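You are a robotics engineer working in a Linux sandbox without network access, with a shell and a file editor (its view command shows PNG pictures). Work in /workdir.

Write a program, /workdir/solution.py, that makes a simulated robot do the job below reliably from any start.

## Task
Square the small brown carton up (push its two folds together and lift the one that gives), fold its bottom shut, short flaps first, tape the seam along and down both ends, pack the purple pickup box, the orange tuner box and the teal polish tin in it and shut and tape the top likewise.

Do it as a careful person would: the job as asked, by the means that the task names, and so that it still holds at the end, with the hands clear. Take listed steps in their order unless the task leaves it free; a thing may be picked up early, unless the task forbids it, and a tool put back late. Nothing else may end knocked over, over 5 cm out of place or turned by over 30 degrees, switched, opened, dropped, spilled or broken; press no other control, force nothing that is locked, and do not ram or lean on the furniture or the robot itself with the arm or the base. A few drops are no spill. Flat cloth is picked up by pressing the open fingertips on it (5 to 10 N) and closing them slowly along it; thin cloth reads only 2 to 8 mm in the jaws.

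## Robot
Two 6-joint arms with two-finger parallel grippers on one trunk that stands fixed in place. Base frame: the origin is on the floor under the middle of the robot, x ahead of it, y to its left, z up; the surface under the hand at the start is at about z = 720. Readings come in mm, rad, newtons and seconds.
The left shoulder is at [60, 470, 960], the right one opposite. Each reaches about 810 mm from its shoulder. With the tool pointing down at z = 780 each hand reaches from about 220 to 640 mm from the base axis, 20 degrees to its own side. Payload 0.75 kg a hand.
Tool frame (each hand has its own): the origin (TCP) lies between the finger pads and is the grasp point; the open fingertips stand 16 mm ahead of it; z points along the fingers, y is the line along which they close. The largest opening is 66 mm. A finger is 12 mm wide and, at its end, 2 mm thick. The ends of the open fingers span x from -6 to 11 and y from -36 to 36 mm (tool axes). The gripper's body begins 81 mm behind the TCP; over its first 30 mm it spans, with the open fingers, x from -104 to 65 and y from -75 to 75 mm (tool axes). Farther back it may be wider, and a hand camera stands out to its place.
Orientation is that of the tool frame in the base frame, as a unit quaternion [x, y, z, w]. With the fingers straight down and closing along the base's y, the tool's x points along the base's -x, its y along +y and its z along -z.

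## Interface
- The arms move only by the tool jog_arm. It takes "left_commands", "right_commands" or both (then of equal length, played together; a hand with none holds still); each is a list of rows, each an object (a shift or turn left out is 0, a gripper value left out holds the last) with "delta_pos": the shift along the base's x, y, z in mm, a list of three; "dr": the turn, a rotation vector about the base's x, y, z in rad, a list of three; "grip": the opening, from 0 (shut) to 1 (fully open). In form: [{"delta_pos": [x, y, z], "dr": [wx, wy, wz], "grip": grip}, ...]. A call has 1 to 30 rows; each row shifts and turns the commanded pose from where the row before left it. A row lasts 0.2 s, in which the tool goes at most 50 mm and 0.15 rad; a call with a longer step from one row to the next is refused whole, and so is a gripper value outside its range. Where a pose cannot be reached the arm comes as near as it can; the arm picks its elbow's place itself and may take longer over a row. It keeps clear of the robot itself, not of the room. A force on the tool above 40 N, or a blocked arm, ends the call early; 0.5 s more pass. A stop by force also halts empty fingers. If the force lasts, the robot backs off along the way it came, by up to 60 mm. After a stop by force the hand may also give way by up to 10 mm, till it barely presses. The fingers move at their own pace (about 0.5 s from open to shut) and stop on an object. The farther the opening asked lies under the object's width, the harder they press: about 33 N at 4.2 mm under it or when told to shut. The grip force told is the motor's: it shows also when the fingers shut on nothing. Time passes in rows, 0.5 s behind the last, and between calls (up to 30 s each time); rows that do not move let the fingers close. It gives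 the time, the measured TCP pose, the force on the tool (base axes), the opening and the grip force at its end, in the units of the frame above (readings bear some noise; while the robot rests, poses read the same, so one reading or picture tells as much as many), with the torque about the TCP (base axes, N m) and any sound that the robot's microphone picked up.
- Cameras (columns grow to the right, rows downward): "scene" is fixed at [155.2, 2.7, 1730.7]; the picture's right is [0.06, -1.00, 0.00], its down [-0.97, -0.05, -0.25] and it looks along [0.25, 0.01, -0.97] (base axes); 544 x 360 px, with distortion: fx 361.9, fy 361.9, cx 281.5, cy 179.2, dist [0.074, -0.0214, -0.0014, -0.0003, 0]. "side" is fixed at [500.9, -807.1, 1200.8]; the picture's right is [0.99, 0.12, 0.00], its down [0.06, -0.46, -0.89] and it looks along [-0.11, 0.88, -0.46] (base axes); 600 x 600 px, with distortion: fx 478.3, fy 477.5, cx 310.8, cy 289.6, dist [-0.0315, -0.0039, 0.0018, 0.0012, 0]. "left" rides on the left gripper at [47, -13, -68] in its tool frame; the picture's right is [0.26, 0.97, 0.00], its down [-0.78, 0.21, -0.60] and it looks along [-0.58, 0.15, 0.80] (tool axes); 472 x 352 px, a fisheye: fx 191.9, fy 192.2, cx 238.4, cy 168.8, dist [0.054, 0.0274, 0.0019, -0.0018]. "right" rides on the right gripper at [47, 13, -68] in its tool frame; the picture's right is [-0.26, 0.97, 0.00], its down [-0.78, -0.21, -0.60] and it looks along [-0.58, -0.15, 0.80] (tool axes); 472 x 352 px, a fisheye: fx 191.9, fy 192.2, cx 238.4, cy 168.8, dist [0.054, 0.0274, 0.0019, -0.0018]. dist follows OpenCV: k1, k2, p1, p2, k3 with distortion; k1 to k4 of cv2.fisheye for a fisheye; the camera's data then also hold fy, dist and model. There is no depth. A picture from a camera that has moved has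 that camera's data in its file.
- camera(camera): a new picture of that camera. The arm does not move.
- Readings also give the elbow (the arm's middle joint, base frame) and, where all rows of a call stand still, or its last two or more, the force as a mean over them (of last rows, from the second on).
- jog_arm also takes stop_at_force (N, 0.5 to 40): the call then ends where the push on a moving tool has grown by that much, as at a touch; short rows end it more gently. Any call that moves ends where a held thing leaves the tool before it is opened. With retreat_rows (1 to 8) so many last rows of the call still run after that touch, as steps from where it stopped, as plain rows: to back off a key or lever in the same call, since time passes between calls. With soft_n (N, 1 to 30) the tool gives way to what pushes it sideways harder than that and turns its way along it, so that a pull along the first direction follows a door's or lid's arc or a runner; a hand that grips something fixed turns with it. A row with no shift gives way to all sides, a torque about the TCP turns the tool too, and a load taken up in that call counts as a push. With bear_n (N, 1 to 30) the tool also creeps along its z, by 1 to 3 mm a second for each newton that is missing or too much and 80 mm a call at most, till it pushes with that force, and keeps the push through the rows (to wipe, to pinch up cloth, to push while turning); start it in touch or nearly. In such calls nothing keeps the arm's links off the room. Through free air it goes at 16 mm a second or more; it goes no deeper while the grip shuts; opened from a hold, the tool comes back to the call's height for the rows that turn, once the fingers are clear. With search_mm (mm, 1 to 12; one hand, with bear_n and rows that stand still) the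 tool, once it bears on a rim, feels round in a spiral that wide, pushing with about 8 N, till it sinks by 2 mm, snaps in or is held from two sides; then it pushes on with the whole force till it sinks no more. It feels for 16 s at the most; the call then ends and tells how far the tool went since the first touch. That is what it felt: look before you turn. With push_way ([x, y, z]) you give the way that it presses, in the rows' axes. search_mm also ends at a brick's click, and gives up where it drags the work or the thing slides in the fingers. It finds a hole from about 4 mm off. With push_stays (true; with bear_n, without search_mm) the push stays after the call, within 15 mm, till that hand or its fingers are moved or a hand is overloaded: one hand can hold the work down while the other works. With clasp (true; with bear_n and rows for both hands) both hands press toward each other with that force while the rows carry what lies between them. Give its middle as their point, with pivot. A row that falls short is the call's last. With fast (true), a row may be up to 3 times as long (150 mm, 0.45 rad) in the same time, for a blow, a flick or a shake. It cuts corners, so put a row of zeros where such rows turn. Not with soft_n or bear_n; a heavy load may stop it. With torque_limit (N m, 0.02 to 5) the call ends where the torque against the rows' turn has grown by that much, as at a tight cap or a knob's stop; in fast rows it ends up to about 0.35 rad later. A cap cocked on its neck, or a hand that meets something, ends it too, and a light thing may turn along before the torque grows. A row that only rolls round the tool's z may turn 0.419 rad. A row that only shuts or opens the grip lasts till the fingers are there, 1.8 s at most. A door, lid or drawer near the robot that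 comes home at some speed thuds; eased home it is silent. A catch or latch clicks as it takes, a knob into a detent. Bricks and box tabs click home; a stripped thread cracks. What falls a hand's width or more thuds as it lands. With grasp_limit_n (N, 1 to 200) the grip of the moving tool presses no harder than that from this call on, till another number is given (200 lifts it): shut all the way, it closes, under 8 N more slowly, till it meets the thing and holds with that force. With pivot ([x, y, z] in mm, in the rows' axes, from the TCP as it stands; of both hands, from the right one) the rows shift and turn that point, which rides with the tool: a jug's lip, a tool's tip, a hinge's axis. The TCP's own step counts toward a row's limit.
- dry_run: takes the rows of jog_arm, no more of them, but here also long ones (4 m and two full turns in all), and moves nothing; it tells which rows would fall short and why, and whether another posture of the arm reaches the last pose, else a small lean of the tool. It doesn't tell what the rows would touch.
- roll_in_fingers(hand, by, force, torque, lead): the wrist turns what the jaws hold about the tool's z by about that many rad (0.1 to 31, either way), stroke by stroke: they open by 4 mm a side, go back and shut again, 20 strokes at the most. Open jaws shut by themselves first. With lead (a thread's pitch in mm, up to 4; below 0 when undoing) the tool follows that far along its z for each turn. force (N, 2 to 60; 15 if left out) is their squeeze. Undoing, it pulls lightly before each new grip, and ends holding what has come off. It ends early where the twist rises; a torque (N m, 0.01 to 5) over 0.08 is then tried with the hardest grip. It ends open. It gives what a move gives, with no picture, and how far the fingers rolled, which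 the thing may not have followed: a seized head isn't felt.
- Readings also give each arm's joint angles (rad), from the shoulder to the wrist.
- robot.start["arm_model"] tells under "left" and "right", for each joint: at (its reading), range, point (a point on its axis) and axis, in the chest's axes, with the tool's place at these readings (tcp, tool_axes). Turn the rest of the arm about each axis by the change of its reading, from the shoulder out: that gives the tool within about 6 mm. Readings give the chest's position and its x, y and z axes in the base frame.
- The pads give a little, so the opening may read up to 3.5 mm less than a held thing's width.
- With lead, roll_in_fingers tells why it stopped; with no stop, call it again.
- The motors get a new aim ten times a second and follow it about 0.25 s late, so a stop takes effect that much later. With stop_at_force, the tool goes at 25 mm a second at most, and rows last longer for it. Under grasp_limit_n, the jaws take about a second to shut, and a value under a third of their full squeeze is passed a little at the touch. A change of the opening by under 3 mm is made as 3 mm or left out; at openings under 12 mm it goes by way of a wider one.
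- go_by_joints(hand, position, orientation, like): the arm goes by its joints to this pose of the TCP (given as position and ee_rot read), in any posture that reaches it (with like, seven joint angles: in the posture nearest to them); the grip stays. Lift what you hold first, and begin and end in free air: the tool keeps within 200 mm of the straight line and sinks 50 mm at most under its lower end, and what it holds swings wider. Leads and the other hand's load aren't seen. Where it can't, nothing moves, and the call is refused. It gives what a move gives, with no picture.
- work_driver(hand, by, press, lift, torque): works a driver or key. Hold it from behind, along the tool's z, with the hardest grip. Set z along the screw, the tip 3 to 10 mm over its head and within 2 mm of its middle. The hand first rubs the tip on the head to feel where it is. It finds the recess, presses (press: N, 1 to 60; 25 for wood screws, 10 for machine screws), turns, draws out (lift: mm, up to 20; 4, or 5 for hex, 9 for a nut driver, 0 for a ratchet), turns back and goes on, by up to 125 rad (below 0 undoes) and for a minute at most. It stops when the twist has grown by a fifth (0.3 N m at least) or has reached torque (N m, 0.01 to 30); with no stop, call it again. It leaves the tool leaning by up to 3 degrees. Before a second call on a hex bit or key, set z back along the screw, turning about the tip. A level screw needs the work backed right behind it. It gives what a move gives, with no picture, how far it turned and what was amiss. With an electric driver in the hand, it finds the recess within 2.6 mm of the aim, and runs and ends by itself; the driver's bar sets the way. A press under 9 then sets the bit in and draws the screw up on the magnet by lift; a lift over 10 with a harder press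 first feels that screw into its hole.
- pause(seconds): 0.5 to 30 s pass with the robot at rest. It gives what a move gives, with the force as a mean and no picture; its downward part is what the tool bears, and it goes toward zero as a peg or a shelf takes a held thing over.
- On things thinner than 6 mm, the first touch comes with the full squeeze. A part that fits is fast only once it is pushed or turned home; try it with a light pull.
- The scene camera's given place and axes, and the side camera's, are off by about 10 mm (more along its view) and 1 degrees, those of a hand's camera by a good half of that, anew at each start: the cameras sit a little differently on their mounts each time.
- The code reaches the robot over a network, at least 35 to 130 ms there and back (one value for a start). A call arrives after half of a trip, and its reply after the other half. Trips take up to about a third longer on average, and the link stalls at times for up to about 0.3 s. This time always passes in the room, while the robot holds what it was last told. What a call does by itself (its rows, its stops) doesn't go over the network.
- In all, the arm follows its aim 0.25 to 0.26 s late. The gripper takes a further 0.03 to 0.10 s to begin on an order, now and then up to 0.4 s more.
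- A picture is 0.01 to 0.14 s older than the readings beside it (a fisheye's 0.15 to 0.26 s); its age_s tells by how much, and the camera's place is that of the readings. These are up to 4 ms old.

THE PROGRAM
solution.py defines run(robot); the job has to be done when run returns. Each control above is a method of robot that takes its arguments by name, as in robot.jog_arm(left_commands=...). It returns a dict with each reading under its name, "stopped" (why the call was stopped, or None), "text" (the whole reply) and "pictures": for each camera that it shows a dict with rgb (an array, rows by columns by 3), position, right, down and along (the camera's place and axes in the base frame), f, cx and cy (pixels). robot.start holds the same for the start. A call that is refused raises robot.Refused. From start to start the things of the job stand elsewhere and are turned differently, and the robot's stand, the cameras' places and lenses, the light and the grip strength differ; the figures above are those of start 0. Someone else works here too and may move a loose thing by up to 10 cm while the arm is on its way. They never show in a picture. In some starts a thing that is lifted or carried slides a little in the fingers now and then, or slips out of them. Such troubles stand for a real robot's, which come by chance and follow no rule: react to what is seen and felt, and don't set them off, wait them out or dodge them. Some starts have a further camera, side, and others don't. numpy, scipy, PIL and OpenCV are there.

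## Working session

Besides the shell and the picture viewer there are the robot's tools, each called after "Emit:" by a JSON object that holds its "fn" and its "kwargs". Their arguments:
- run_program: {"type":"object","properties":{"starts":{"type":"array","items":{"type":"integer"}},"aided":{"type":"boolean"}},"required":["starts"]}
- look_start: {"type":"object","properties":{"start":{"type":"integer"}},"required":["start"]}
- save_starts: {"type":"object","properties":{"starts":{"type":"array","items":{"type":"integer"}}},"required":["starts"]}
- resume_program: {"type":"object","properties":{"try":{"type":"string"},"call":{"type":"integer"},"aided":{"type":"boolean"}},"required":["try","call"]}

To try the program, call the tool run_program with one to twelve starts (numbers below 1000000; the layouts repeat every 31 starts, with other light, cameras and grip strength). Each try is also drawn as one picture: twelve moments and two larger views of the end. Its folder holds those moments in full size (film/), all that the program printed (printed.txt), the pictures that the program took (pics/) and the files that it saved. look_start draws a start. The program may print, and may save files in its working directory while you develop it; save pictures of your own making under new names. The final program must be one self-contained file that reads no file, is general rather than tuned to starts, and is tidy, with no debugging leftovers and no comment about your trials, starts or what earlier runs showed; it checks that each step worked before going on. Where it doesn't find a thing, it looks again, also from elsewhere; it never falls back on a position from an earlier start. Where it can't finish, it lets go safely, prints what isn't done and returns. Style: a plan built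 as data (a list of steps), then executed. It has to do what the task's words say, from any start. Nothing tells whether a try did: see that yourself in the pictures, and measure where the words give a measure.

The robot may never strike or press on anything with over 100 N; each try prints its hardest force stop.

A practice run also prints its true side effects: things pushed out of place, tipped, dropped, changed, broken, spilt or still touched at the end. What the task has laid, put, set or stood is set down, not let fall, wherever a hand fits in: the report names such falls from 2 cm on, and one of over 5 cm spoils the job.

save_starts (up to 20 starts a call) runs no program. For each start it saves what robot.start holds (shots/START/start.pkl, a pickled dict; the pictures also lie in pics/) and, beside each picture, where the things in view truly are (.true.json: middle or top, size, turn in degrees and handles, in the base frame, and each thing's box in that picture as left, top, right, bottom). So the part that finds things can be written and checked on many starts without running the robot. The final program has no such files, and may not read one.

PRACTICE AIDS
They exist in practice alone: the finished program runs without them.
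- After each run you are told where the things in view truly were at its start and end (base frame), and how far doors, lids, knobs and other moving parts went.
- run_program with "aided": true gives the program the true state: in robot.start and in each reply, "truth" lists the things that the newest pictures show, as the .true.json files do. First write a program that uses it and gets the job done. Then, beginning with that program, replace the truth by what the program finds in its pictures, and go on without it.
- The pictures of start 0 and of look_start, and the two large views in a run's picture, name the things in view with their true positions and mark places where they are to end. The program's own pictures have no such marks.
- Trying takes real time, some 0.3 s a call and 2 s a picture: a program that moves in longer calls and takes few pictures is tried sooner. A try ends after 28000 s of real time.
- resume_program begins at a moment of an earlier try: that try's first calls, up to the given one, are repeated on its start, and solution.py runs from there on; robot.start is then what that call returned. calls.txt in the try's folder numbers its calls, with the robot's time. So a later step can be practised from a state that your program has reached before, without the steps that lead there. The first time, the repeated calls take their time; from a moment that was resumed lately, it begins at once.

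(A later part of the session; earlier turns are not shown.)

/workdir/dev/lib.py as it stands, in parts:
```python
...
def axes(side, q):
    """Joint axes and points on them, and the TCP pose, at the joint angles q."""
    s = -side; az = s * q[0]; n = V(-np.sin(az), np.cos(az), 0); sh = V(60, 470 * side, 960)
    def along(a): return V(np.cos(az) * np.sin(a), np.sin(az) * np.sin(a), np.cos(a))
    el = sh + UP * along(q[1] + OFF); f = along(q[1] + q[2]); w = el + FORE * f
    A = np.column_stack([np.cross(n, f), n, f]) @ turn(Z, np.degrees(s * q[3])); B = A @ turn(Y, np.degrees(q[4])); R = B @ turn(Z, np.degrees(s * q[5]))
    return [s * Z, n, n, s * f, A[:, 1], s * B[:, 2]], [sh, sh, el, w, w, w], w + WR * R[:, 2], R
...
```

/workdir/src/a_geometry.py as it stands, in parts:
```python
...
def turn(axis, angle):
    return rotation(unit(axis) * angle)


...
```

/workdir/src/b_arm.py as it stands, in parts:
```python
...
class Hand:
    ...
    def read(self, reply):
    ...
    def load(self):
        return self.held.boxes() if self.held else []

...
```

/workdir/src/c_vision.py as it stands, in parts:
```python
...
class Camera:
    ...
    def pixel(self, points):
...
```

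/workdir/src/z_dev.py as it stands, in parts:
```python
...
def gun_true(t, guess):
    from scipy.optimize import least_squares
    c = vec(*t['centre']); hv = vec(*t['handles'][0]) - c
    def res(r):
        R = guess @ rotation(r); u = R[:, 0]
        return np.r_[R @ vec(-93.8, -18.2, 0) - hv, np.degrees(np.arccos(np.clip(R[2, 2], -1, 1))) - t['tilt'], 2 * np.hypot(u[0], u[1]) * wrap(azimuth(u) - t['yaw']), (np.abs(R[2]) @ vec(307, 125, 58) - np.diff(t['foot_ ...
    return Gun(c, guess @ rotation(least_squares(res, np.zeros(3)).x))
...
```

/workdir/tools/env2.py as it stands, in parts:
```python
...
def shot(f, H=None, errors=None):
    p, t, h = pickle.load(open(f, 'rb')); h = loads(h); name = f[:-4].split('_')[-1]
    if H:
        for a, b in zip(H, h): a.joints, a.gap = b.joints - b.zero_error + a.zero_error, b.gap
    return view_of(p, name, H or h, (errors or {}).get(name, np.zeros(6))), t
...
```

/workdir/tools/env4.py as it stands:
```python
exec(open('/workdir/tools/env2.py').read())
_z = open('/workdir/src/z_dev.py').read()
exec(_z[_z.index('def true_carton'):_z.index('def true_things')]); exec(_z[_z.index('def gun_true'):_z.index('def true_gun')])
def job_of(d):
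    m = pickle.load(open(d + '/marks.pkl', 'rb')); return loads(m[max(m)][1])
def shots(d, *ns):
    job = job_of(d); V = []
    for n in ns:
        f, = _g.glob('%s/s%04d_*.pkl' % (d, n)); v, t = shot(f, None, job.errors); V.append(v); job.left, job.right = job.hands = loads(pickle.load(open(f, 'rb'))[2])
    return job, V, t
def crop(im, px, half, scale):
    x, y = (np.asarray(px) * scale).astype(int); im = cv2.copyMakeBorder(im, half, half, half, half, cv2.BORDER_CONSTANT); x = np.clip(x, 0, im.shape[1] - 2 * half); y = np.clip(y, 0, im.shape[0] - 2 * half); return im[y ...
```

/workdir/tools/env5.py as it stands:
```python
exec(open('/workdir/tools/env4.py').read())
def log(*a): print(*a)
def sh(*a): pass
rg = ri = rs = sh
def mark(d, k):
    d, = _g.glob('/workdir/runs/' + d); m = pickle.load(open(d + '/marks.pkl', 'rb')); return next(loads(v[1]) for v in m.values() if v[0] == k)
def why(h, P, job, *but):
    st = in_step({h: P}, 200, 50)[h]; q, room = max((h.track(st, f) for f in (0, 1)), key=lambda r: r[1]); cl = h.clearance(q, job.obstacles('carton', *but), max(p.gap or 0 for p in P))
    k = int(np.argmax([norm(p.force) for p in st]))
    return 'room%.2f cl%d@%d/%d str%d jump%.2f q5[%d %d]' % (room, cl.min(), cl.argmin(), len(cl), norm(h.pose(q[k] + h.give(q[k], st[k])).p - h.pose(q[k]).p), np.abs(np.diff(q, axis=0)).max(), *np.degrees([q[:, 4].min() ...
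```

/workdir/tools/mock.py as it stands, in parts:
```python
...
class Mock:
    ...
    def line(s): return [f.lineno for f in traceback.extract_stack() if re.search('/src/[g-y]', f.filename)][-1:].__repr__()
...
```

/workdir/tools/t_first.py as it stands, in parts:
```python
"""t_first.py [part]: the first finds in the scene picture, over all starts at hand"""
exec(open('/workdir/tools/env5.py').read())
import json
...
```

Emit:
{"fn": "run_program", "kwargs": {"starts": [80,81,82,83,84,85,86,87], "aided": true}}

```text
start 80: the program ran to its end; ended at 178 s after 89 calls; force stops 0; side effects: none; picture: runs/087_start80/film.png
truly, at the start (base frame, mm): small brown carton middle [448.0, -109.0, 722.0], turned -104.0 degrees; purple pickup box middle [551.0, 174.0, 749.0], turned -96.0 degrees; small brown carton inside top [405.0, -98.0, 793.0], turned -104.0 degrees; orange tuner box middle [457.0, 189.0, 751.0], turned -103.0 degrees; teal polish tin middle [363.0, 205.0, 754.0], turned -99.0 degrees; small brown carton back bottom flap middle [330.0, -223.0, 731.0], turned to 0.0 degrees (shut 90.0, open 0.0); small brown carton front bottom flap middle [364.0, -88.0, 722.0], turned to 0.0 degrees (shut 90.0, open 0.0); order board middle [457.0, 189.0, 724.0], turned -99.0 degrees; small brown carton left bottom flap middle [377.0, -55.0, 728.0], turned to 0.0 degrees (shut 90.0, open 0.0); small brown carton right bottom flap middle [325.0, -258.0, 724.0], turned to -0.0 degrees (shut 90.0, open 0.0); small brown carton back wall middle [413.0, -245.0, 731.0], turned to 178.0 degrees (shut 90.0, open 0.0); small brown carton left wall middle [457.0, -75.0, 728.0], turned to 2.0 degrees (shut 90.0, open 0.0); small brown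 carton back top flap middle [497.0, -266.0, 731.0], turned to 0.0 degrees (shut 90.0, open 0.0); small brown carton front top flap middle [532.0, -130.0, 722.0], turned to 0.0 degrees (shut 90.0, open 0.0); small brown carton left top flap middle [536.0, -95.0, 728.0], turned to 0.0 degrees (shut 90.0, open 0.0)
truly, at the end (base frame, mm): small brown carton middle [448.0, -109.0, 722.0], turned -104.0 degrees; purple pickup box middle [551.0, 174.0, 749.0], turned -96.0 degrees; small brown carton inside top [405.0, -98.0, 793.0], turned -104.0 degrees; orange tuner box middle [457.0, 189.0, 751.0], turned -103.0 degrees; teal polish tin middle [363.0, 205.0, 754.0], turned -99.0 degrees
truly, parts that move: small brown carton back bottom flap turns from 90 (shut) to 0 (open) degrees: 0 at the start, 0 to 0 on the way, 0 at the end; small brown carton front bottom flap turns from 90 (shut) to 0 (open) degrees: 0 at the start, 0 to 0 on the way, 0 at the end; small brown carton left bottom flap turns from 90 (shut) to 0 (open) degrees: 0 at the start, 0 to 0 on the way, 0 at the end; small brown carton right bottom flap turns from 90 (shut) to 0 (open) degrees: -0 at the start, -0 to -0 on the way, -0 at the end; small brown carton back wall turns from 90 (shut) to 0 (open) degrees: 178 at the start, 178 to 178 on the way, 178 at the end; small brown carton left wall turns from 90 (shut) to 0 (open) degrees: 2 at the start, 2 to 2 on the way, 2 at the end; small brown carton back top flap turns from 90 (shut) to 0 (open) degrees: 0 at the start, 0 to 0 on the way, 0 at the end; small brown carton front top flap turns from 90 (shut) to 0 (open) degrees: 0 at the start, 0 to 0 on the way, 0 at the end

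start 81: the program ran to its end; ended at 181 s after 88 calls; force stops 0; side effects: none; picture: runs/087_start81/film.png
truly, at the start (base frame, mm): small brown carton middle [410.0, -25.0, 722.0], turned -90.0 degrees; purple pickup box middle [392.0, 341.0, 749.0], turned 32.0 degrees; small brown carton inside top [365.0, -25.0, 793.0], turned -90.0 degrees; orange tuner box middle [437.0, 258.0, 751.0], turned 25.0 degrees; teal polish tin middle [483.0, 174.0, 754.0], turned 29.0 degrees; order board middle [437.0, 258.0, 724.0], turned 29.0 degrees; small brown carton front bottom flap middle [324.0, -25.0, 722.0], turned to 0.0 degrees (shut 90.0, open 0.0); small brown carton left bottom flap middle [328.0, 10.0, 728.0], turned to 0.0 degrees (shut 90.0, open 0.0); small brown carton left wall middle [410.0, 10.0, 728.0], turned to 2.0 degrees (shut 90.0, open 0.0); small brown carton back bottom flap middle [324.0, -165.0, 731.0], turned to 0.0 degrees (shut 90.0, open 0.0); small brown carton back wall middle [410.0, -165.0, 731.0], turned to 178.0 degrees (shut 90.0, open 0.0); small brown carton right bottom flap middle [328.0, -200.0, 724.0], turned to -0.0 degrees (shut 90.0, open 0.0); small brown carton right wall middle [410.0, -200.0, 724.0], turned to 2.0 degrees (shut 90.0, open 0.0); small brown carton left top flap middle [492.0, 10.0, 728.0], turned to 0.0 degrees (shut 90.0, open 0.0); small brown carton front top flap middle [496.0, -25.0, 722.0], turned to 0.0 degrees (shut 90.0, open 0.0); small brown carton back top flap middle [496.0, -165.0, 731.0], turned to 0.0 degrees (shut 90.0, open 0.0)
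truly, at the end (base frame, mm): small brown carton middle [410.0, -25.0, 722.0], turned -90.0 degrees; purple pickup box middle [392.0, 341.0, 749.0], turned 32.0 degrees; small brown carton inside top [365.0, -25.0, 793.0], turned -90.0 degrees; orange tuner box middle [437.0, 258.0, 751.0], turned 25.0 degrees; teal polish tin middle [483.0, 174.0, 754.0], turned 29.0 degrees
truly, parts that move: small brown carton front bottom flap turns from 90 (shut) to 0 (open) degrees: 0 at the start, 0 to 0 on the way, 0 at the end; small brown carton left bottom flap turns from 90 (shut) to 0 (open) degrees: 0 at the start, 0 to 0 on the way, 0 at the end; small brown carton left wall turns from 90 (shut) to 0 (open) degrees: 2 at the start, 2 to 2 on the way, 2 at the end; small brown carton back bottom flap turns from 90 (shut) to 0 (open) degrees: 0 at the start, 0 to 0 on the way, 0 at the end; small brown carton back wall turns from 90 (shut) to 0 (open) degrees: 178 at the start, 178 to 178 on the way, 178 at the end; small brown carton right bottom flap turns from 90 (shut) to 0 (open) degrees: -0 at the start, -0 to -0 on the way, -0 at the end; small brown carton right wall turns from 90 (shut) to 0 (open) degrees: 2 at the start, 2 to 2 on the way, 2 at the end; small brown carton left top flap turns from 90 (shut) to 0 (open) degrees: 0 at the start, 0 to 0 on the way, 0 at the end

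start 82: the program ran to its end; ended at 157 s after 79 calls; force stops 0; side effects: none; picture: runs/087_start82/film.png
truly, at the start (base frame, mm): small brown carton middle [410.0, -100.0, 722.0], turned -107.0 degrees; purple pickup box middle [380.0, 343.0, 749.0], turned 55.0 degrees; small brown carton inside top [368.0, -87.0, 793.0], turned -107.0 degrees; orange tuner box middle [455.0, 284.0, 751.0], turned 48.0 degrees; teal polish tin middle [529.0, 225.0, 754.0], turned 52.0 degrees; small brown carton left bottom flap middle [342.0, -42.0, 728.0], turned to 0.0 degrees (shut 90.0, open 0.0); small brown carton front bottom flap middle [328.0, -74.0, 722.0], turned to 0.0 degrees (shut 90.0, open 0.0); small brown carton left wall middle [421.0, -66.0, 728.0], turned to 2.0 degrees (shut 90.0, open 0.0); small brown carton back bottom flap middle [286.0, -208.0, 731.0], turned to 0.0 degrees (shut 90.0, open 0.0); small brown carton back wall middle [369.0, -234.0, 731.0], turned to 178.0 degrees (shut 90.0, open 0.0); order board middle [455.0, 284.0, 724.0], turned 52.0 degrees; small brown carton left top flap middle [499.0, -91.0, 728.0], turned to 0.0 degrees (shut 90.0, open 0.0); small brown carton front top flap middle [493.0, -126.0, 722.0], turned to 0.0 degrees (shut 90.0, open 0.0); small brown carton back top flap middle [451.0, -259.0, 731.0], turned to 0.0 degrees (shut 90.0, open 0.0)
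truly, at the end (base frame, mm): small brown carton middle [410.0, -100.0, 722.0], turned -107.0 degrees; purple pickup box middle [380.0, 343.0, 749.0], turned 55.0 degrees; small brown carton inside top [368.0, -87.0, 793.0], turned -107.0 degrees; orange tuner box middle [455.0, 284.0, 751.0], turned 48.0 degrees; teal polish tin middle [529.0, 225.0, 754.0], turned 52.0 degrees; red tape gun middle [379.0, -492.0, 769.0], turned 19.0 degrees; small brown carton back top flap middle [451.0, -259.0, 731.0], turned to 0.0 degrees (shut 90.0, open 0.0); blue flannel middle [730.0, -551.0, 737.0], its own corners [[700.0, -478.0, 721.0], [656.0, -578.0, 722.0], [753.0, -647.0, 727.0], [804.0, -471.0, 723.0]], 30% lying open; small brown carton back wall middle [369.0, -234.0, 731.0], turned to 178.0 degrees (shut 90.0, open 0.0); small brown carton right bottom flap middle [280.0, -242.0, 724.0], turned to -0.0 degrees (shut 90.0, open 0.0)
truly, parts that move: small brown carton left bottom flap turns from 90 (shut) to 0 (open) degrees: 0 at the start, 0 to 0 on the way, 0 at the end; small brown carton front bottom flap turns from 90 (shut) to 0 (open) degrees: 0 at the start, 0 to 0 on the way, 0 at the end; small brown carton left wall turns from 90 (shut) to 0 (open) degrees: 2 at the start, 2 to 2 on the way, 2 at the end; small brown carton back bottom flap turns from 90 (shut) to 0 (open) degrees: 0 at the start, 0 to 0 on the way, 0 at the end; small brown carton back wall turns from 90 (shut) to 0 (open) degrees: 178 at the start, 178 to 178 on the way, 178 at the end; small brown carton left top flap turns from 90 (shut) to 0 (open) degrees: 0 at the start, 0 to 0 on the way, 0 at the end; small brown carton front top flap turns from 90 (shut) to 0 (open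) degrees: 0 at the start, 0 to 0 on the way, 0 at the end; small brown carton back top flap turns from 90 (shut) to 0 (open) degrees: 0 at the start, 0 to 0 on the way, 0 at the end

start 83: the program ran to its end; ended at 180 s after 88 calls; force stops 0; side effects: none; picture: runs/087_start83/film.png
truly, at the start (base frame, mm): purple pickup box middle [401.0, 253.0, 749.0], turned 5.0 degrees; small brown carton inside top [440.0, -164.0, 793.0], turned -87.0 degrees; orange tuner box middle [404.0, 158.0, 751.0], turned -2.0 degrees; teal polish tin middle [406.0, 63.0, 754.0], turned 2.0 degrees; order board middle [404.0, 158.0, 724.0], turned 2.0 degrees; small brown carton left bottom flap middle [400.0, -131.0, 728.0], turned to 0.0 degrees (shut 90.0, open 0.0); small brown carton front bottom flap middle [398.0, -166.0, 722.0], turned to 0.0 degrees (shut 90.0, open 0.0); small brown carton back bottom flap middle [405.0, -306.0, 731.0], turned to 0.0 degrees (shut 90.0, open 0.0); small brown carton left wall middle [482.0, -126.0, 728.0], turned to 2.0 degrees (shut 90.0, open 0.0); small brown carton right bottom flap middle [411.0, -341.0, 724.0], turned to -0.0 degrees (shut 90.0, open 0.0); small brown carton back wall middle [491.0, -301.0, 731.0], turned to 178.0 degrees (shut 90.0, open 0.0); small brown carton left top flap middle [565.0, -122.0, 728.0], turned to 0.0 degrees (shut 90.0, open 0.0); small brown carton right wall middle [493.0, -337.0, 724.0], turned to 2.0 degrees (shut 90.0, open 0.0); small brown carton front top flap middle [570.0, -157.0, 722.0], turned to 0.0 degrees (shut 90.0, open 0.0); small brown carton back top flap middle [578.0, -297.0, 731.0], turned to 0.0 degrees (shut 90.0, open 0.0)
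truly, at the end (base frame, mm): purple pickup box middle [401.0, 253.0, 749.0], turned 5.0 degrees; small brown carton inside top [440.0, -164.0, 793.0], turned -87.0 degrees; orange tuner box middle [404.0, 158.0, 751.0], turned -2.0 degrees; teal polish tin middle [406.0, 63.0, 754.0], turned 2.0 degrees; small brown carton right bottom flap middle [411.0, -341.0, 724.0], turned to -0.0 degrees (shut 90.0, open 0.0)
truly, parts that move: small brown carton left bottom flap turns from 90 (shut) to 0 (open) degrees: 0 at the start, 0 to 0 on the way, 0 at the end; small brown carton front bottom flap turns from 90 (shut) to 0 (open) degrees: 0 at the start, 0 to 0 on the way, 0 at the end; small brown carton back bottom flap turns from 90 (shut) to 0 (open) degrees: 0 at the start, 0 to 0 on the way, 0 at the end; small brown carton left wall turns from 90 (shut) to 0 (open) degrees: 2 at the start, 2 to 2 on the way, 2 at the end; small brown carton right bottom flap turns from 90 (shut) to 0 (open) degrees: -0 at the start, -0 to -0 on the way, -0 at the end; small brown carton back wall turns from 90 (shut) to 0 (open) degrees: 178 at the start, 178 to 178 on the way, 178 at the end; small brown carton left top flap turns from 90 (shut) to 0 (open) degrees: 0 at the start, 0 to 0 on the way, 0 at the end; small brown carton right wall turns from 90 (shut) to 0 (open) degrees: 2 at the start, 2 to 2 on the way, 2 at the end

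start 84: the program ran to its end; ended at 177 s after 89 calls; force stops 0; side effects: none; picture: runs/087_start84/film.png
truly, at the start (base frame, mm): small brown carton middle [466.0, -117.0, 722.0], turned -115.0 degrees; purple pickup box middle [604.0, 149.0, 749.0], turned -140.0 degrees; small brown carton inside top [425.0, -99.0, 793.0], turned -115.0 degrees; orange tuner box middle [547.0, 225.0, 751.0], turned -147.0 degrees; teal polish tin middle [490.0, 300.0, 754.0], turned -143.0 degrees; small brown carton back bottom flap middle [329.0, -208.0, 731.0], turned to 0.0 degrees (shut 90.0, open 0.0); small brown carton front bottom flap middle [387.0, -81.0, 722.0], turned to 0.0 degrees (shut 90.0, open 0.0); small brown carton left bottom flap middle [406.0, -51.0, 728.0], turned to 0.0 degrees (shut 90.0, open 0.0); order board middle [547.0, 225.0, 724.0], turned -143.0 degrees; small brown carton right bottom flap middle [318.0, -242.0, 724.0], turned to -0.0 degrees (shut 90.0, open 0.0); small brown carton back wall middle [407.0, -244.0, 731.0], turned to 178.0 degrees (shut 90.0, open 0.0); small brown carton left wall middle [480.0, -85.0, 728.0], turned to 2.0 degrees (shut 90.0, open 0.0); small brown carton right wall middle [392.0, -276.0, 724.0], turned to 2.0 degrees (shut 90.0, open 0.0); small brown carton back top flap middle [485.0, -280.0, 731.0], turned to 0.0 degrees (shut 90.0, open 0.0); small brown carton front top flap middle [544.0, -153.0, 722.0], turned to 0.0 degrees (shut 90.0, open 0.0); small brown carton left top flap middle [555.0, -120.0, 728.0], turned to 0.0 degrees (shut 90.0, open 0.0)
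truly, at the end (base frame, mm): purple pickup box middle [604.0, 149.0, 749.0], turned -140.0 degrees; small brown carton inside top [425.0, -99.0, 793.0], turned -115.0 degrees; orange tuner box middle [547.0, 225.0, 751.0], turned -147.0 degrees; teal polish tin middle [490.0, 300.0, 754.0], turned -143.0 degrees; red tape gun middle [416.0, -625.0, 749.0], turned 15.0 degrees
truly, parts that move: small brown carton back bottom flap turns from 90 (shut) to 0 (open) degrees: 0 at the start, 0 to 0 on the way, 0 at the end; small brown carton front bottom flap turns from 90 (shut) to 0 (open) degrees: 0 at the start, 0 to 0 on the way, 0 at the end; small brown carton left bottom flap turns from 90 (shut) to 0 (open) degrees: 0 at the start, 0 to 0 on the way, 0 at the end; small brown carton right bottom flap turns from 90 (shut) to 0 (open) degrees: -0 at the start, -0 to -0 on the way, -0 at the end; small brown carton back wall turns from 90 (shut) to 0 (open) degrees: 178 at the start, 178 to 178 on the way, 178 at the end; small brown carton left wall turns from 90 (shut) to 0 (open) degrees: 2 at the start, 2 to 2 on the way, 2 at the end; small brown carton right wall turns from 90 (shut) to 0 (open) degrees: 2 at the start, 2 to 2 on the way, 2 at the end; small brown carton back top flap turns from 90 (shut) to 0 (open) degrees: 0 at the start, 0 to 0 on the way, 0 at the end

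start 85: the program ran to its end; ended at 176 s after 88 calls; force stops 0; side effects: none; picture: runs/087_start85/film.png
truly, at the start (base frame, mm): small brown carton middle [413.0, -207.0, 722.0], turned -103.0 degrees; purple pickup box middle [481.0, 12.0, 749.0], turned -161.0 degrees; small brown carton inside top [370.0, -198.0, 793.0], turned -103.0 degrees; orange tuner box middle [454.0, 103.0, 751.0], turned -168.0 degrees; teal polish tin middle [427.0, 194.0, 754.0], turned -164.0 degrees; small brown carton back wall middle [382.0, -344.0, 731.0], turned to 178.0 degrees (shut 90.0, open 0.0); small brown carton left wall middle [421.0, -173.0, 728.0], turned to 2.0 degrees (shut 90.0, open 0.0); small brown carton front bottom flap middle [329.0, -188.0, 722.0], turned to 0.0 degrees (shut 90.0, open 0.0); small brown carton left bottom flap middle [340.0, -155.0, 728.0], turned to 0.0 degrees (shut 90.0, open 0.0); small brown carton back bottom flap middle [298.0, -325.0, 731.0], turned to 0.0 degrees (shut 90.0, open 0.0); small brown carton left top flap middle [501.0, -191.0, 728.0], turned to 0.0 degrees (shut 90.0, open 0.0); small brown carton front top flap middle [497.0, -226.0, 722.0], turned to 0.0 degrees (shut 90.0, open 0.0); small brown carton back top flap middle [467.0, -363.0, 731.0], turned to 0.0 degrees (shut 90.0, open 0.0); order board middle [454.0, 103.0, 724.0], turned -164.0 degrees; red tape gun middle [371.0, -564.0, 749.0], turned 21.0 degrees
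truly, at the end (base frame, mm): small brown carton middle [414.0, -207.0, 725.0], turned -103.0 degrees; purple pickup box middle [481.0, 12.0, 749.0], turned -161.0 degrees; small brown carton inside top [370.0, -199.0, 797.0], turned -103.0 degrees; orange tuner box middle [454.0, 103.0, 751.0], turned -168.0 degrees; teal polish tin middle [427.0, 194.0, 754.0], turned -164.0 degrees; red tape gun middle [412.0, -448.0, 754.0], turned 5.0 degrees; small brown carton back bottom flap middle [298.0, -324.0, 729.0], turned to 0.3 degrees (shut 90.0, open 0.0); small brown carton back wall middle [383.0, -343.0, 729.0], turned to 178.0 degrees (shut 90.0, open 0.0); small brown carton back top flap middle [467.0, -363.0, 729.0], turned to 0.5 degrees (shut 90.0, open 0.0)
truly, parts that move: small brown carton back wall turns from 90 (shut) to 0 (open) degrees: 178 at the start, 178 to 178 on the way, 178 at the end; small brown carton left wall turns from 90 (shut) to 0 (open) degrees: 2 at the start, 2 to 2 on the way, 2 at the end; small brown carton front bottom flap turns from 90 (shut) to 0 (open) degrees: 0 at the start, 0 to 0.1 on the way, 0.1 at the end; small brown carton left bottom flap turns from 90 (shut) to 0 (open) degrees: 0 at the start, 0 to 0.2 on the way, 0.2 at the end; small brown carton back bottom flap turns from 90 (shut) to 0 (open) degrees: 0 at the start, 0 to 0.3 on the way, 0.3 at the end; small brown carton left top flap turns from 90 (shut) to 0 (open) degrees: 0 at the start, -0.4 to 0 on the way, -0.4 at the end; small brown carton front top flap turns from 90 (shut) to 0 (open) degrees: 0 at the start, 0 to 0.8 on the way, 0.8 at the end; small brown carton back top flap turns from 90 (shut) to 0 (open) degrees: 0 at the start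, 0 to 0.5 on the way, 0.5 at the end

start 86: the program ran to its end; ended at 177 s after 89 calls; force stops 0; side effects: none; picture: runs/087_start86/film.png
truly, at the start (base frame, mm): small brown carton middle [387.0, -121.0, 722.0], turned -78.0 degrees; purple pickup box middle [378.0, 148.0, 749.0], turned 77.0 degrees; small brown carton inside top [344.0, -130.0, 793.0], turned -78.0 degrees; orange tuner box middle [469.0, 123.0, 751.0], turned 70.0 degrees; teal polish tin middle [560.0, 97.0, 754.0], turned 74.0 degrees; small brown carton back wall middle [417.0, -257.0, 731.0], turned to 178.0 degrees (shut 90.0, open 0.0); small brown carton back bottom flap middle [333.0, -276.0, 731.0], turned to 0.0 degrees (shut 90.0, open 0.0); small brown carton right bottom flap middle [344.0, -309.0, 724.0], turned to -0.0 degrees (shut 90.0, open 0.0); small brown carton back top flap middle [501.0, -239.0, 731.0], turned to 0.0 degrees (shut 90.0, open 0.0); small brown carton right top flap middle [505.0, -274.0, 724.0], turned to -0.0 degrees (shut 90.0, open 0.0); order board middle [469.0, 123.0, 724.0], turned 74.0 degrees; small brown carton front bottom flap middle [303.0, -139.0, 722.0], turned to 0.0 degrees (shut 90.0, open 0.0); small brown carton left wall middle [380.0, -86.0, 728.0], turned to 2.0 degrees (shut 90.0, open 0.0); small brown carton left bottom flap middle [299.0, -104.0, 728.0], turned to 0.0 degrees (shut 90.0, open 0.0); small brown carton front top flap middle [472.0, -102.0, 722.0], turned to 0.0 degrees (shut 90.0, open 0.0); small brown carton left top flap middle [460.0, -69.0, 728.0], turned to 0.0 degrees (shut 90.0, open 0.0)
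truly, at the end (base frame, mm): purple pickup box middle [378.0, 148.0, 749.0], turned 77.0 degrees; small brown carton inside top [341.0, -131.0, 794.0], turned -77.0 degrees; orange tuner box middle [469.0, 123.0, 751.0], turned 70.0 degrees; teal polish tin middle [560.0, 97.0, 754.0], turned 74.0 degrees; red tape gun middle [512.0, -341.0, 772.0], turned -90.0 degrees; small brown carton right bottom flap middle [344.0, -309.0, 724.0], turned to 0.0 degrees (shut 90.0, open 0.0)
truly, parts that move: small brown carton back wall turns from 90 (shut) to 0 (open) degrees: 178 at the start, 178 to 178 on the way, 178 at the end; small brown carton back bottom flap turns from 90 (shut) to 0 (open) degrees: 0 at the start, 0 to 0.2 on the way, 0.2 at the end; small brown carton right bottom flap turns from 90 (shut) to 0 (open) degrees: -0 at the start, -0 to -0 on the way, 0 at the end; small brown carton back top flap turns from 90 (shut) to 0 (open) degrees: 0 at the start, 0 to 0.5 on the way, 0.5 at the end; small brown carton right top flap turns from 90 (shut) to 0 (open) degrees: -0 at the start, -0.1 to -0 on the way, -0.1 at the end; small brown carton front bottom flap turns from 90 (shut) to 0 (open) degrees: 0 at the start, 0 to 0.1 on the way, 0.1 at the end; small brown carton left wall turns from 90 (shut) to 0 (open) degrees: 2 at the start, 2 to 2 on the way, 2 at the end; small brown carton left bottom flap turns from 90 (shut) to 0 (open) degrees: 0 at the start, 0 to 0.2 on the way, 0.2 at the end

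start 87: the program ran to its end; ended at 179 s after 88 calls; force stops 0; side effects: none; picture: runs/087_start87/film.png
truly, at the start (base frame, mm): small brown carton middle [439.0, -120.0, 722.0], turned -58.0 degrees; purple pickup box middle [420.0, 182.0, 749.0], turned 122.0 degrees; small brown carton inside top [401.0, -143.0, 793.0], turned -58.0 degrees; orange tuner box middle [503.0, 229.0, 751.0], turned 115.0 degrees; teal polish tin middle [586.0, 275.0, 754.0], turned 119.0 degrees; small brown carton back bottom flap middle [439.0, -284.0, 731.0], turned to 0.0 degrees (shut 90.0, open 0.0); small brown carton back wall middle [512.0, -239.0, 731.0], turned to 178.0 degrees (shut 90.0, open 0.0); small brown carton right bottom flap middle [460.0, -312.0, 724.0], turned to -0.0 degrees (shut 90.0, open 0.0); small brown carton front bottom flap middle [365.0, -165.0, 722.0], turned to 0.0 degrees (shut 90.0, open 0.0); small brown carton left bottom flap middle [350.0, -133.0, 728.0], turned to 0.0 degrees (shut 90.0, open 0.0); small brown carton left wall middle [420.0, -90.0, 728.0], turned to 2.0 degrees (shut 90.0, open 0.0); small brown carton back top flap middle [586.0, -193.0, 731.0], turned to 0.0 degrees (shut 90.0, open 0.0); small brown carton front top flap middle [512.0, -74.0, 722.0], turned to 0.0 degrees (shut 90.0, open 0.0); small brown carton left top flap middle [490.0, -47.0, 728.0], turned to 0.0 degrees (shut 90.0, open 0.0); red tape gun middle [446.0, -543.0, 749.0], turned -12.0 degrees; carton leaflet middle [812.0, -212.0, 853.0], turned -104.0 degrees
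truly, at the end (base frame, mm): small brown carton middle [437.0, -93.0, 725.0], turned -57.0 degrees; purple pickup box middle [420.0, 182.0, 749.0], turned 122.0 degrees; small brown carton inside top [401.0, -119.0, 797.0], turned -57.0 degrees; orange tuner box middle [503.0, 229.0, 751.0], turned 115.0 degrees; teal polish tin middle [586.0, 275.0, 754.0], turned 119.0 degrees; red tape gun middle [428.0, -368.0, 749.0], turned 0.0 degrees
truly, parts that move: small brown carton back bottom flap turns from 90 (shut) to 0 (open) degrees: 0 at the start, 0 to 0.5 on the way, 0.5 at the end; small brown carton back wall turns from 90 (shut) to 0 (open) degrees: 178 at the start, 178 to 178 on the way, 178 at the end; small brown carton right bottom flap turns from 90 (shut) to 0 (open) degrees: -0 at the start, -0 to -0 on the way, -0 at the end; small brown carton front bottom flap turns from 90 (shut) to 0 (open) degrees: 0 at the start, 0 to 0.1 on the way, 0.1 at the end; small brown carton left bottom flap turns from 90 (shut) to 0 (open) degrees: 0 at the start, 0 to 0.1 on the way, 0.1 at the end; small brown carton left wall turns from 90 (shut) to 0 (open) degrees: 2 at the start, 2 to 2 on the way, 2 at the end; small brown carton back top flap turns from 90 (shut) to 0 (open) degrees: 0 at the start, 0 to 0.3 on the way, 0.3 at the end; small brown carton front top flap turns from 90 (shut) to 0 (open) degrees: 0 at the start, 0 to 0.2 on the way, 0.2 at the end
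```

```bash
cd /workdir; grep -h -E "drop at|GUN|FAILED|REFUSED" runs/087_*/log.txt | cut -c1-150; python3 - <<'E'
import glob,pickle,cv2,numpy as np
rows=[]
for d in sorted(glob.glob('/workdir/runs/087_*')):
    fs=sorted(glob.glob(d+'/s0*_right.pkl'))[-3:-2]
    rows.append(cv2.resize(pickle.load(open(fs[0],'rb'))[0]['rgb'],(400,298))[:230])
cv2.imwrite('/workdir/view/m.png',np.vstack([np.hstack(rows[:4]),np.hstack(rows[4:])])[...,::-1])
E
```

```text
74 drop at 6 [525 -441 749]
89 GUN [637.0, -764.0, 747.0] -168.0 176 [708.0, 787.0] [[732.0, -763.0, 741.0]] 88
73 drop at 6 [553 -441 749]
88 GUN [738.0, -355.0, 749.0] 172.0 0 [720.0, 778.0] [[833.0, -351.0, 749.0]] 87
74 FAILED Trouble('stopped in row 6 (right hand): the held thing left the tool; the commanded pose is now the measured one') [('move', 361), ('send', 
73 drop at 6 [557 -455 749]
88 GUN [667.0, -475.0, 747.0] -167.0 176 [707.0, 788.0] [[762.0, -471.0, 741.0]] 87
74 drop at 2 [493 -437 749]
89 GUN [416.0, -625.0, 749.0] 15.0 0 [720.0, 778.0] [[330.0, -665.0, 749.0]] 89
73 drop at 2 [483 -488 749]
88 GUN [412.0, -448.0, 754.0] 5.0 175 [711.0, 798.0] [[318.0, -439.0, 746.0]] 88
73 drop at 2 [495 -503 749]
89 GUN [512.0, -341.0, 772.0] -90.0 90 [666.0, 878.0] [[512.0, -247.0, 760.0]] 89
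72 drop at 1 [497 -534 749]
88 GUN [428.0, -368.0, 749.0] 0.0 174 [705.0, 793.0] [[335.0, -351.0, 744.0]] 88
```

View /workdir/view/m.png

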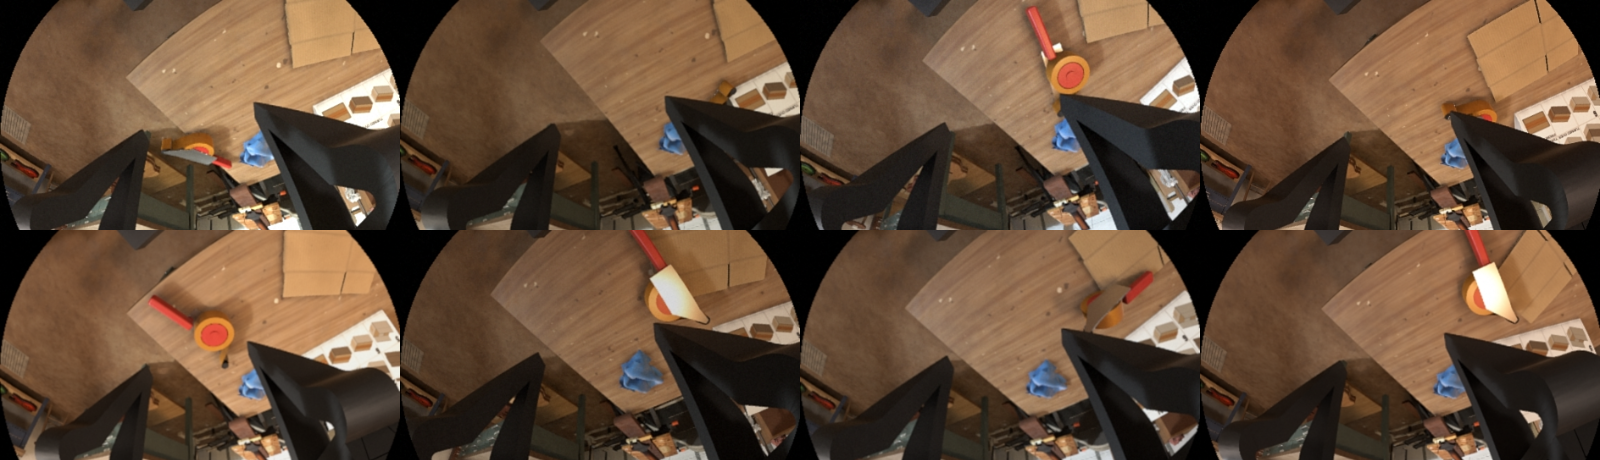

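```bash
cd /workdir; cat > /tmp/a.py <<'E'
exec(open('/workdir/tools/env5.py').read())
ims=[]
for d,k in (('087_start87',-1),('087_start85',-1),('087_start83',-2)):
    job=mark(d,1); f=sorted(_g.glob('/workdir/runs/%s/s0*_right.pkl'%d))[k]; v,t=shot(f,None,job.errors); t=t['red tape gun']
    g=gun_true(t,turn(Z,t['yaw'])@turn(X,180)); g=replace(g,middle=g.middle+job.shift0)
    x,y=np.meshgrid(np.arange(-170,180,0.7),np.arange(80,-90,-0.7))
    P=g.middle+np.dstack([x,y,np.full_like(x,-27)])@g.axes.T
    px=v.camera.pixel(P).astype(np.float32); im=cv2.remap(v.rgb,px[...,0],px[...,1],cv2.INTER_CUBIC)
    for a in range(-150,180,50): cv2.line(im,(int((a+170)/0.7),0),(int((a+170)/0.7),im.shape[0]),(0,255,255) if a==0 else (0,120,255),1)
    for b in (-50,0,50): cv2.line(im,(0,int((80-b)/0.7)),(im.shape[1],int((80-b)/0.7)),(0,255,255) if b==0 else (0,120,255),1)
    ims.append(im)
cv2.imwrite('/workdir/view/m.png',np.hstack(ims)[...,::-1])
E
python3 /tmp/a.py; grep -n "def aim" -A5 src/a_geometry.py; grep -n -E "def (slab|disc|above|sample)" -A3 src/*.py | cut -d: -f3- | grep -v "^--" | sed 's/^src[^ ]*-[0-9]*-//'
```

```text
68:def aim(toward, tilt, roll=0):
69-    """Tool axes that point down, tilted toward an azimuth and then rolled about the fingers."""
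70-    return turn(Z, toward) @ turn(Y, 180 - tilt) @ turn(Z, roll)
71-
72-
73-CORNERS = np.array(list(product((-1, 1), repeat=3)), float)
def sample(image, pixels):
    """The image's values at pixel positions of any shape; zero outside it."""
    flat = np.clip(pixels, -1e4, 1e4).astype(np.float32).reshape(-1, 2)
    padded = np.resize(flat, (-(-len(flat) // 1024), 1024, 2))
def above(value, level, softness):
    return np.clip((value - level) / softness + 0.5, 0, 1)


def slab(a, b, length, width):
    """The distance from a rectangle in a thing's top, below zero inside it."""


def disc(a, b, radius):
```

View /workdir/view/m.png

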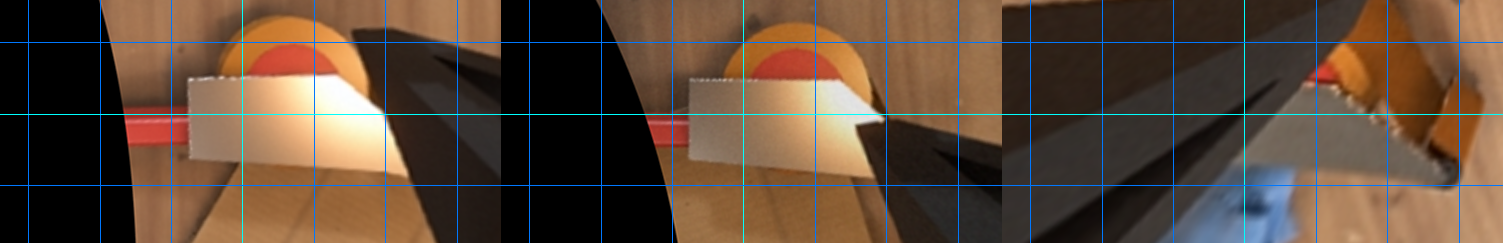

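```bash
cd /workdir; ls; wc -l src/*.py; cat mk.sh; cat dev/x.py | head -80
```

```text
__pycache__
b.sh
bak_src_082
bak_src_083
build.sh
dev
mk.sh
pics
runs
shots
solution.py
src
src_bak_063
start0
tools
view
    90 src/a_geometry.py
   363 src/b_arm.py
   256 src/c_vision.py
   266 src/d_things.py
   249 src/e_sight.py
   222 src/f_job.py
   262 src/g_square.py
   195 src/h_flaps.py
   341 src/i_tape.py
   259 src/j_pack.py
    82 src/y_plan.py
   132 src/z_dev.py
  2717 total
#!/bin/bash
cd /workdir; cat src/[a-z]_*.py dev/x.py > solution.py; python3 -m py_compile solution.py
def drop_gun(job):
    hand, held, gun = job.right, held_gun(PITCH), job.things['gun']
    job.flat = job.carton; job.things['carton'] = standing_carton(*TAPING, BOTTOM)
    twist, draw, sense = best_fetch(job, gun, held)
    job.reach(hand, sum(fetching(job, gun, held, twist, draw, sense), []), 'gun')
    twist += gun.yaw - gun_below(job).yaw
    (_, grip, *lift), carry = fetching(job, job.things['gun'], held, twist, draw, sense)
    grip_handle(job, grip, 15); hand.held = held
    job.settle({hand: lift}, speed=60, spin=15); job.grasp(hand, 'gun', 14, 30)
    k = 1 + int(abs(job.gun_home.middle[0] * 1000)) % 6
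    job.move({hand: carry[:k]}, spin=30)
    job.things['gun'] = held.carried(hand.at).laid(); log('drop at', k, job.things['gun'].middle.round())
    job.let_go(hand, JAWS); job.wait(2); job.things['carton'] = job.flat; job.park()
def shoot(job):
    job.views(job.right)
    for row in ((400, 330, 1000, 50, 10, 0), (430, 500, 980, 0, 0, 0)):
        job.go(job.right, posture(job.right, row)); job.views(job.right, fixed=())
    job.park(); t = SPY.truth['red tape gun']; log('GUN', t['centre'], t['yaw'], t['tilt'], t['foot_top_z'], t['handles'], t['n'])
PLAN[1:] = [('drop', drop_gun), ('shoot', shoot)]
```

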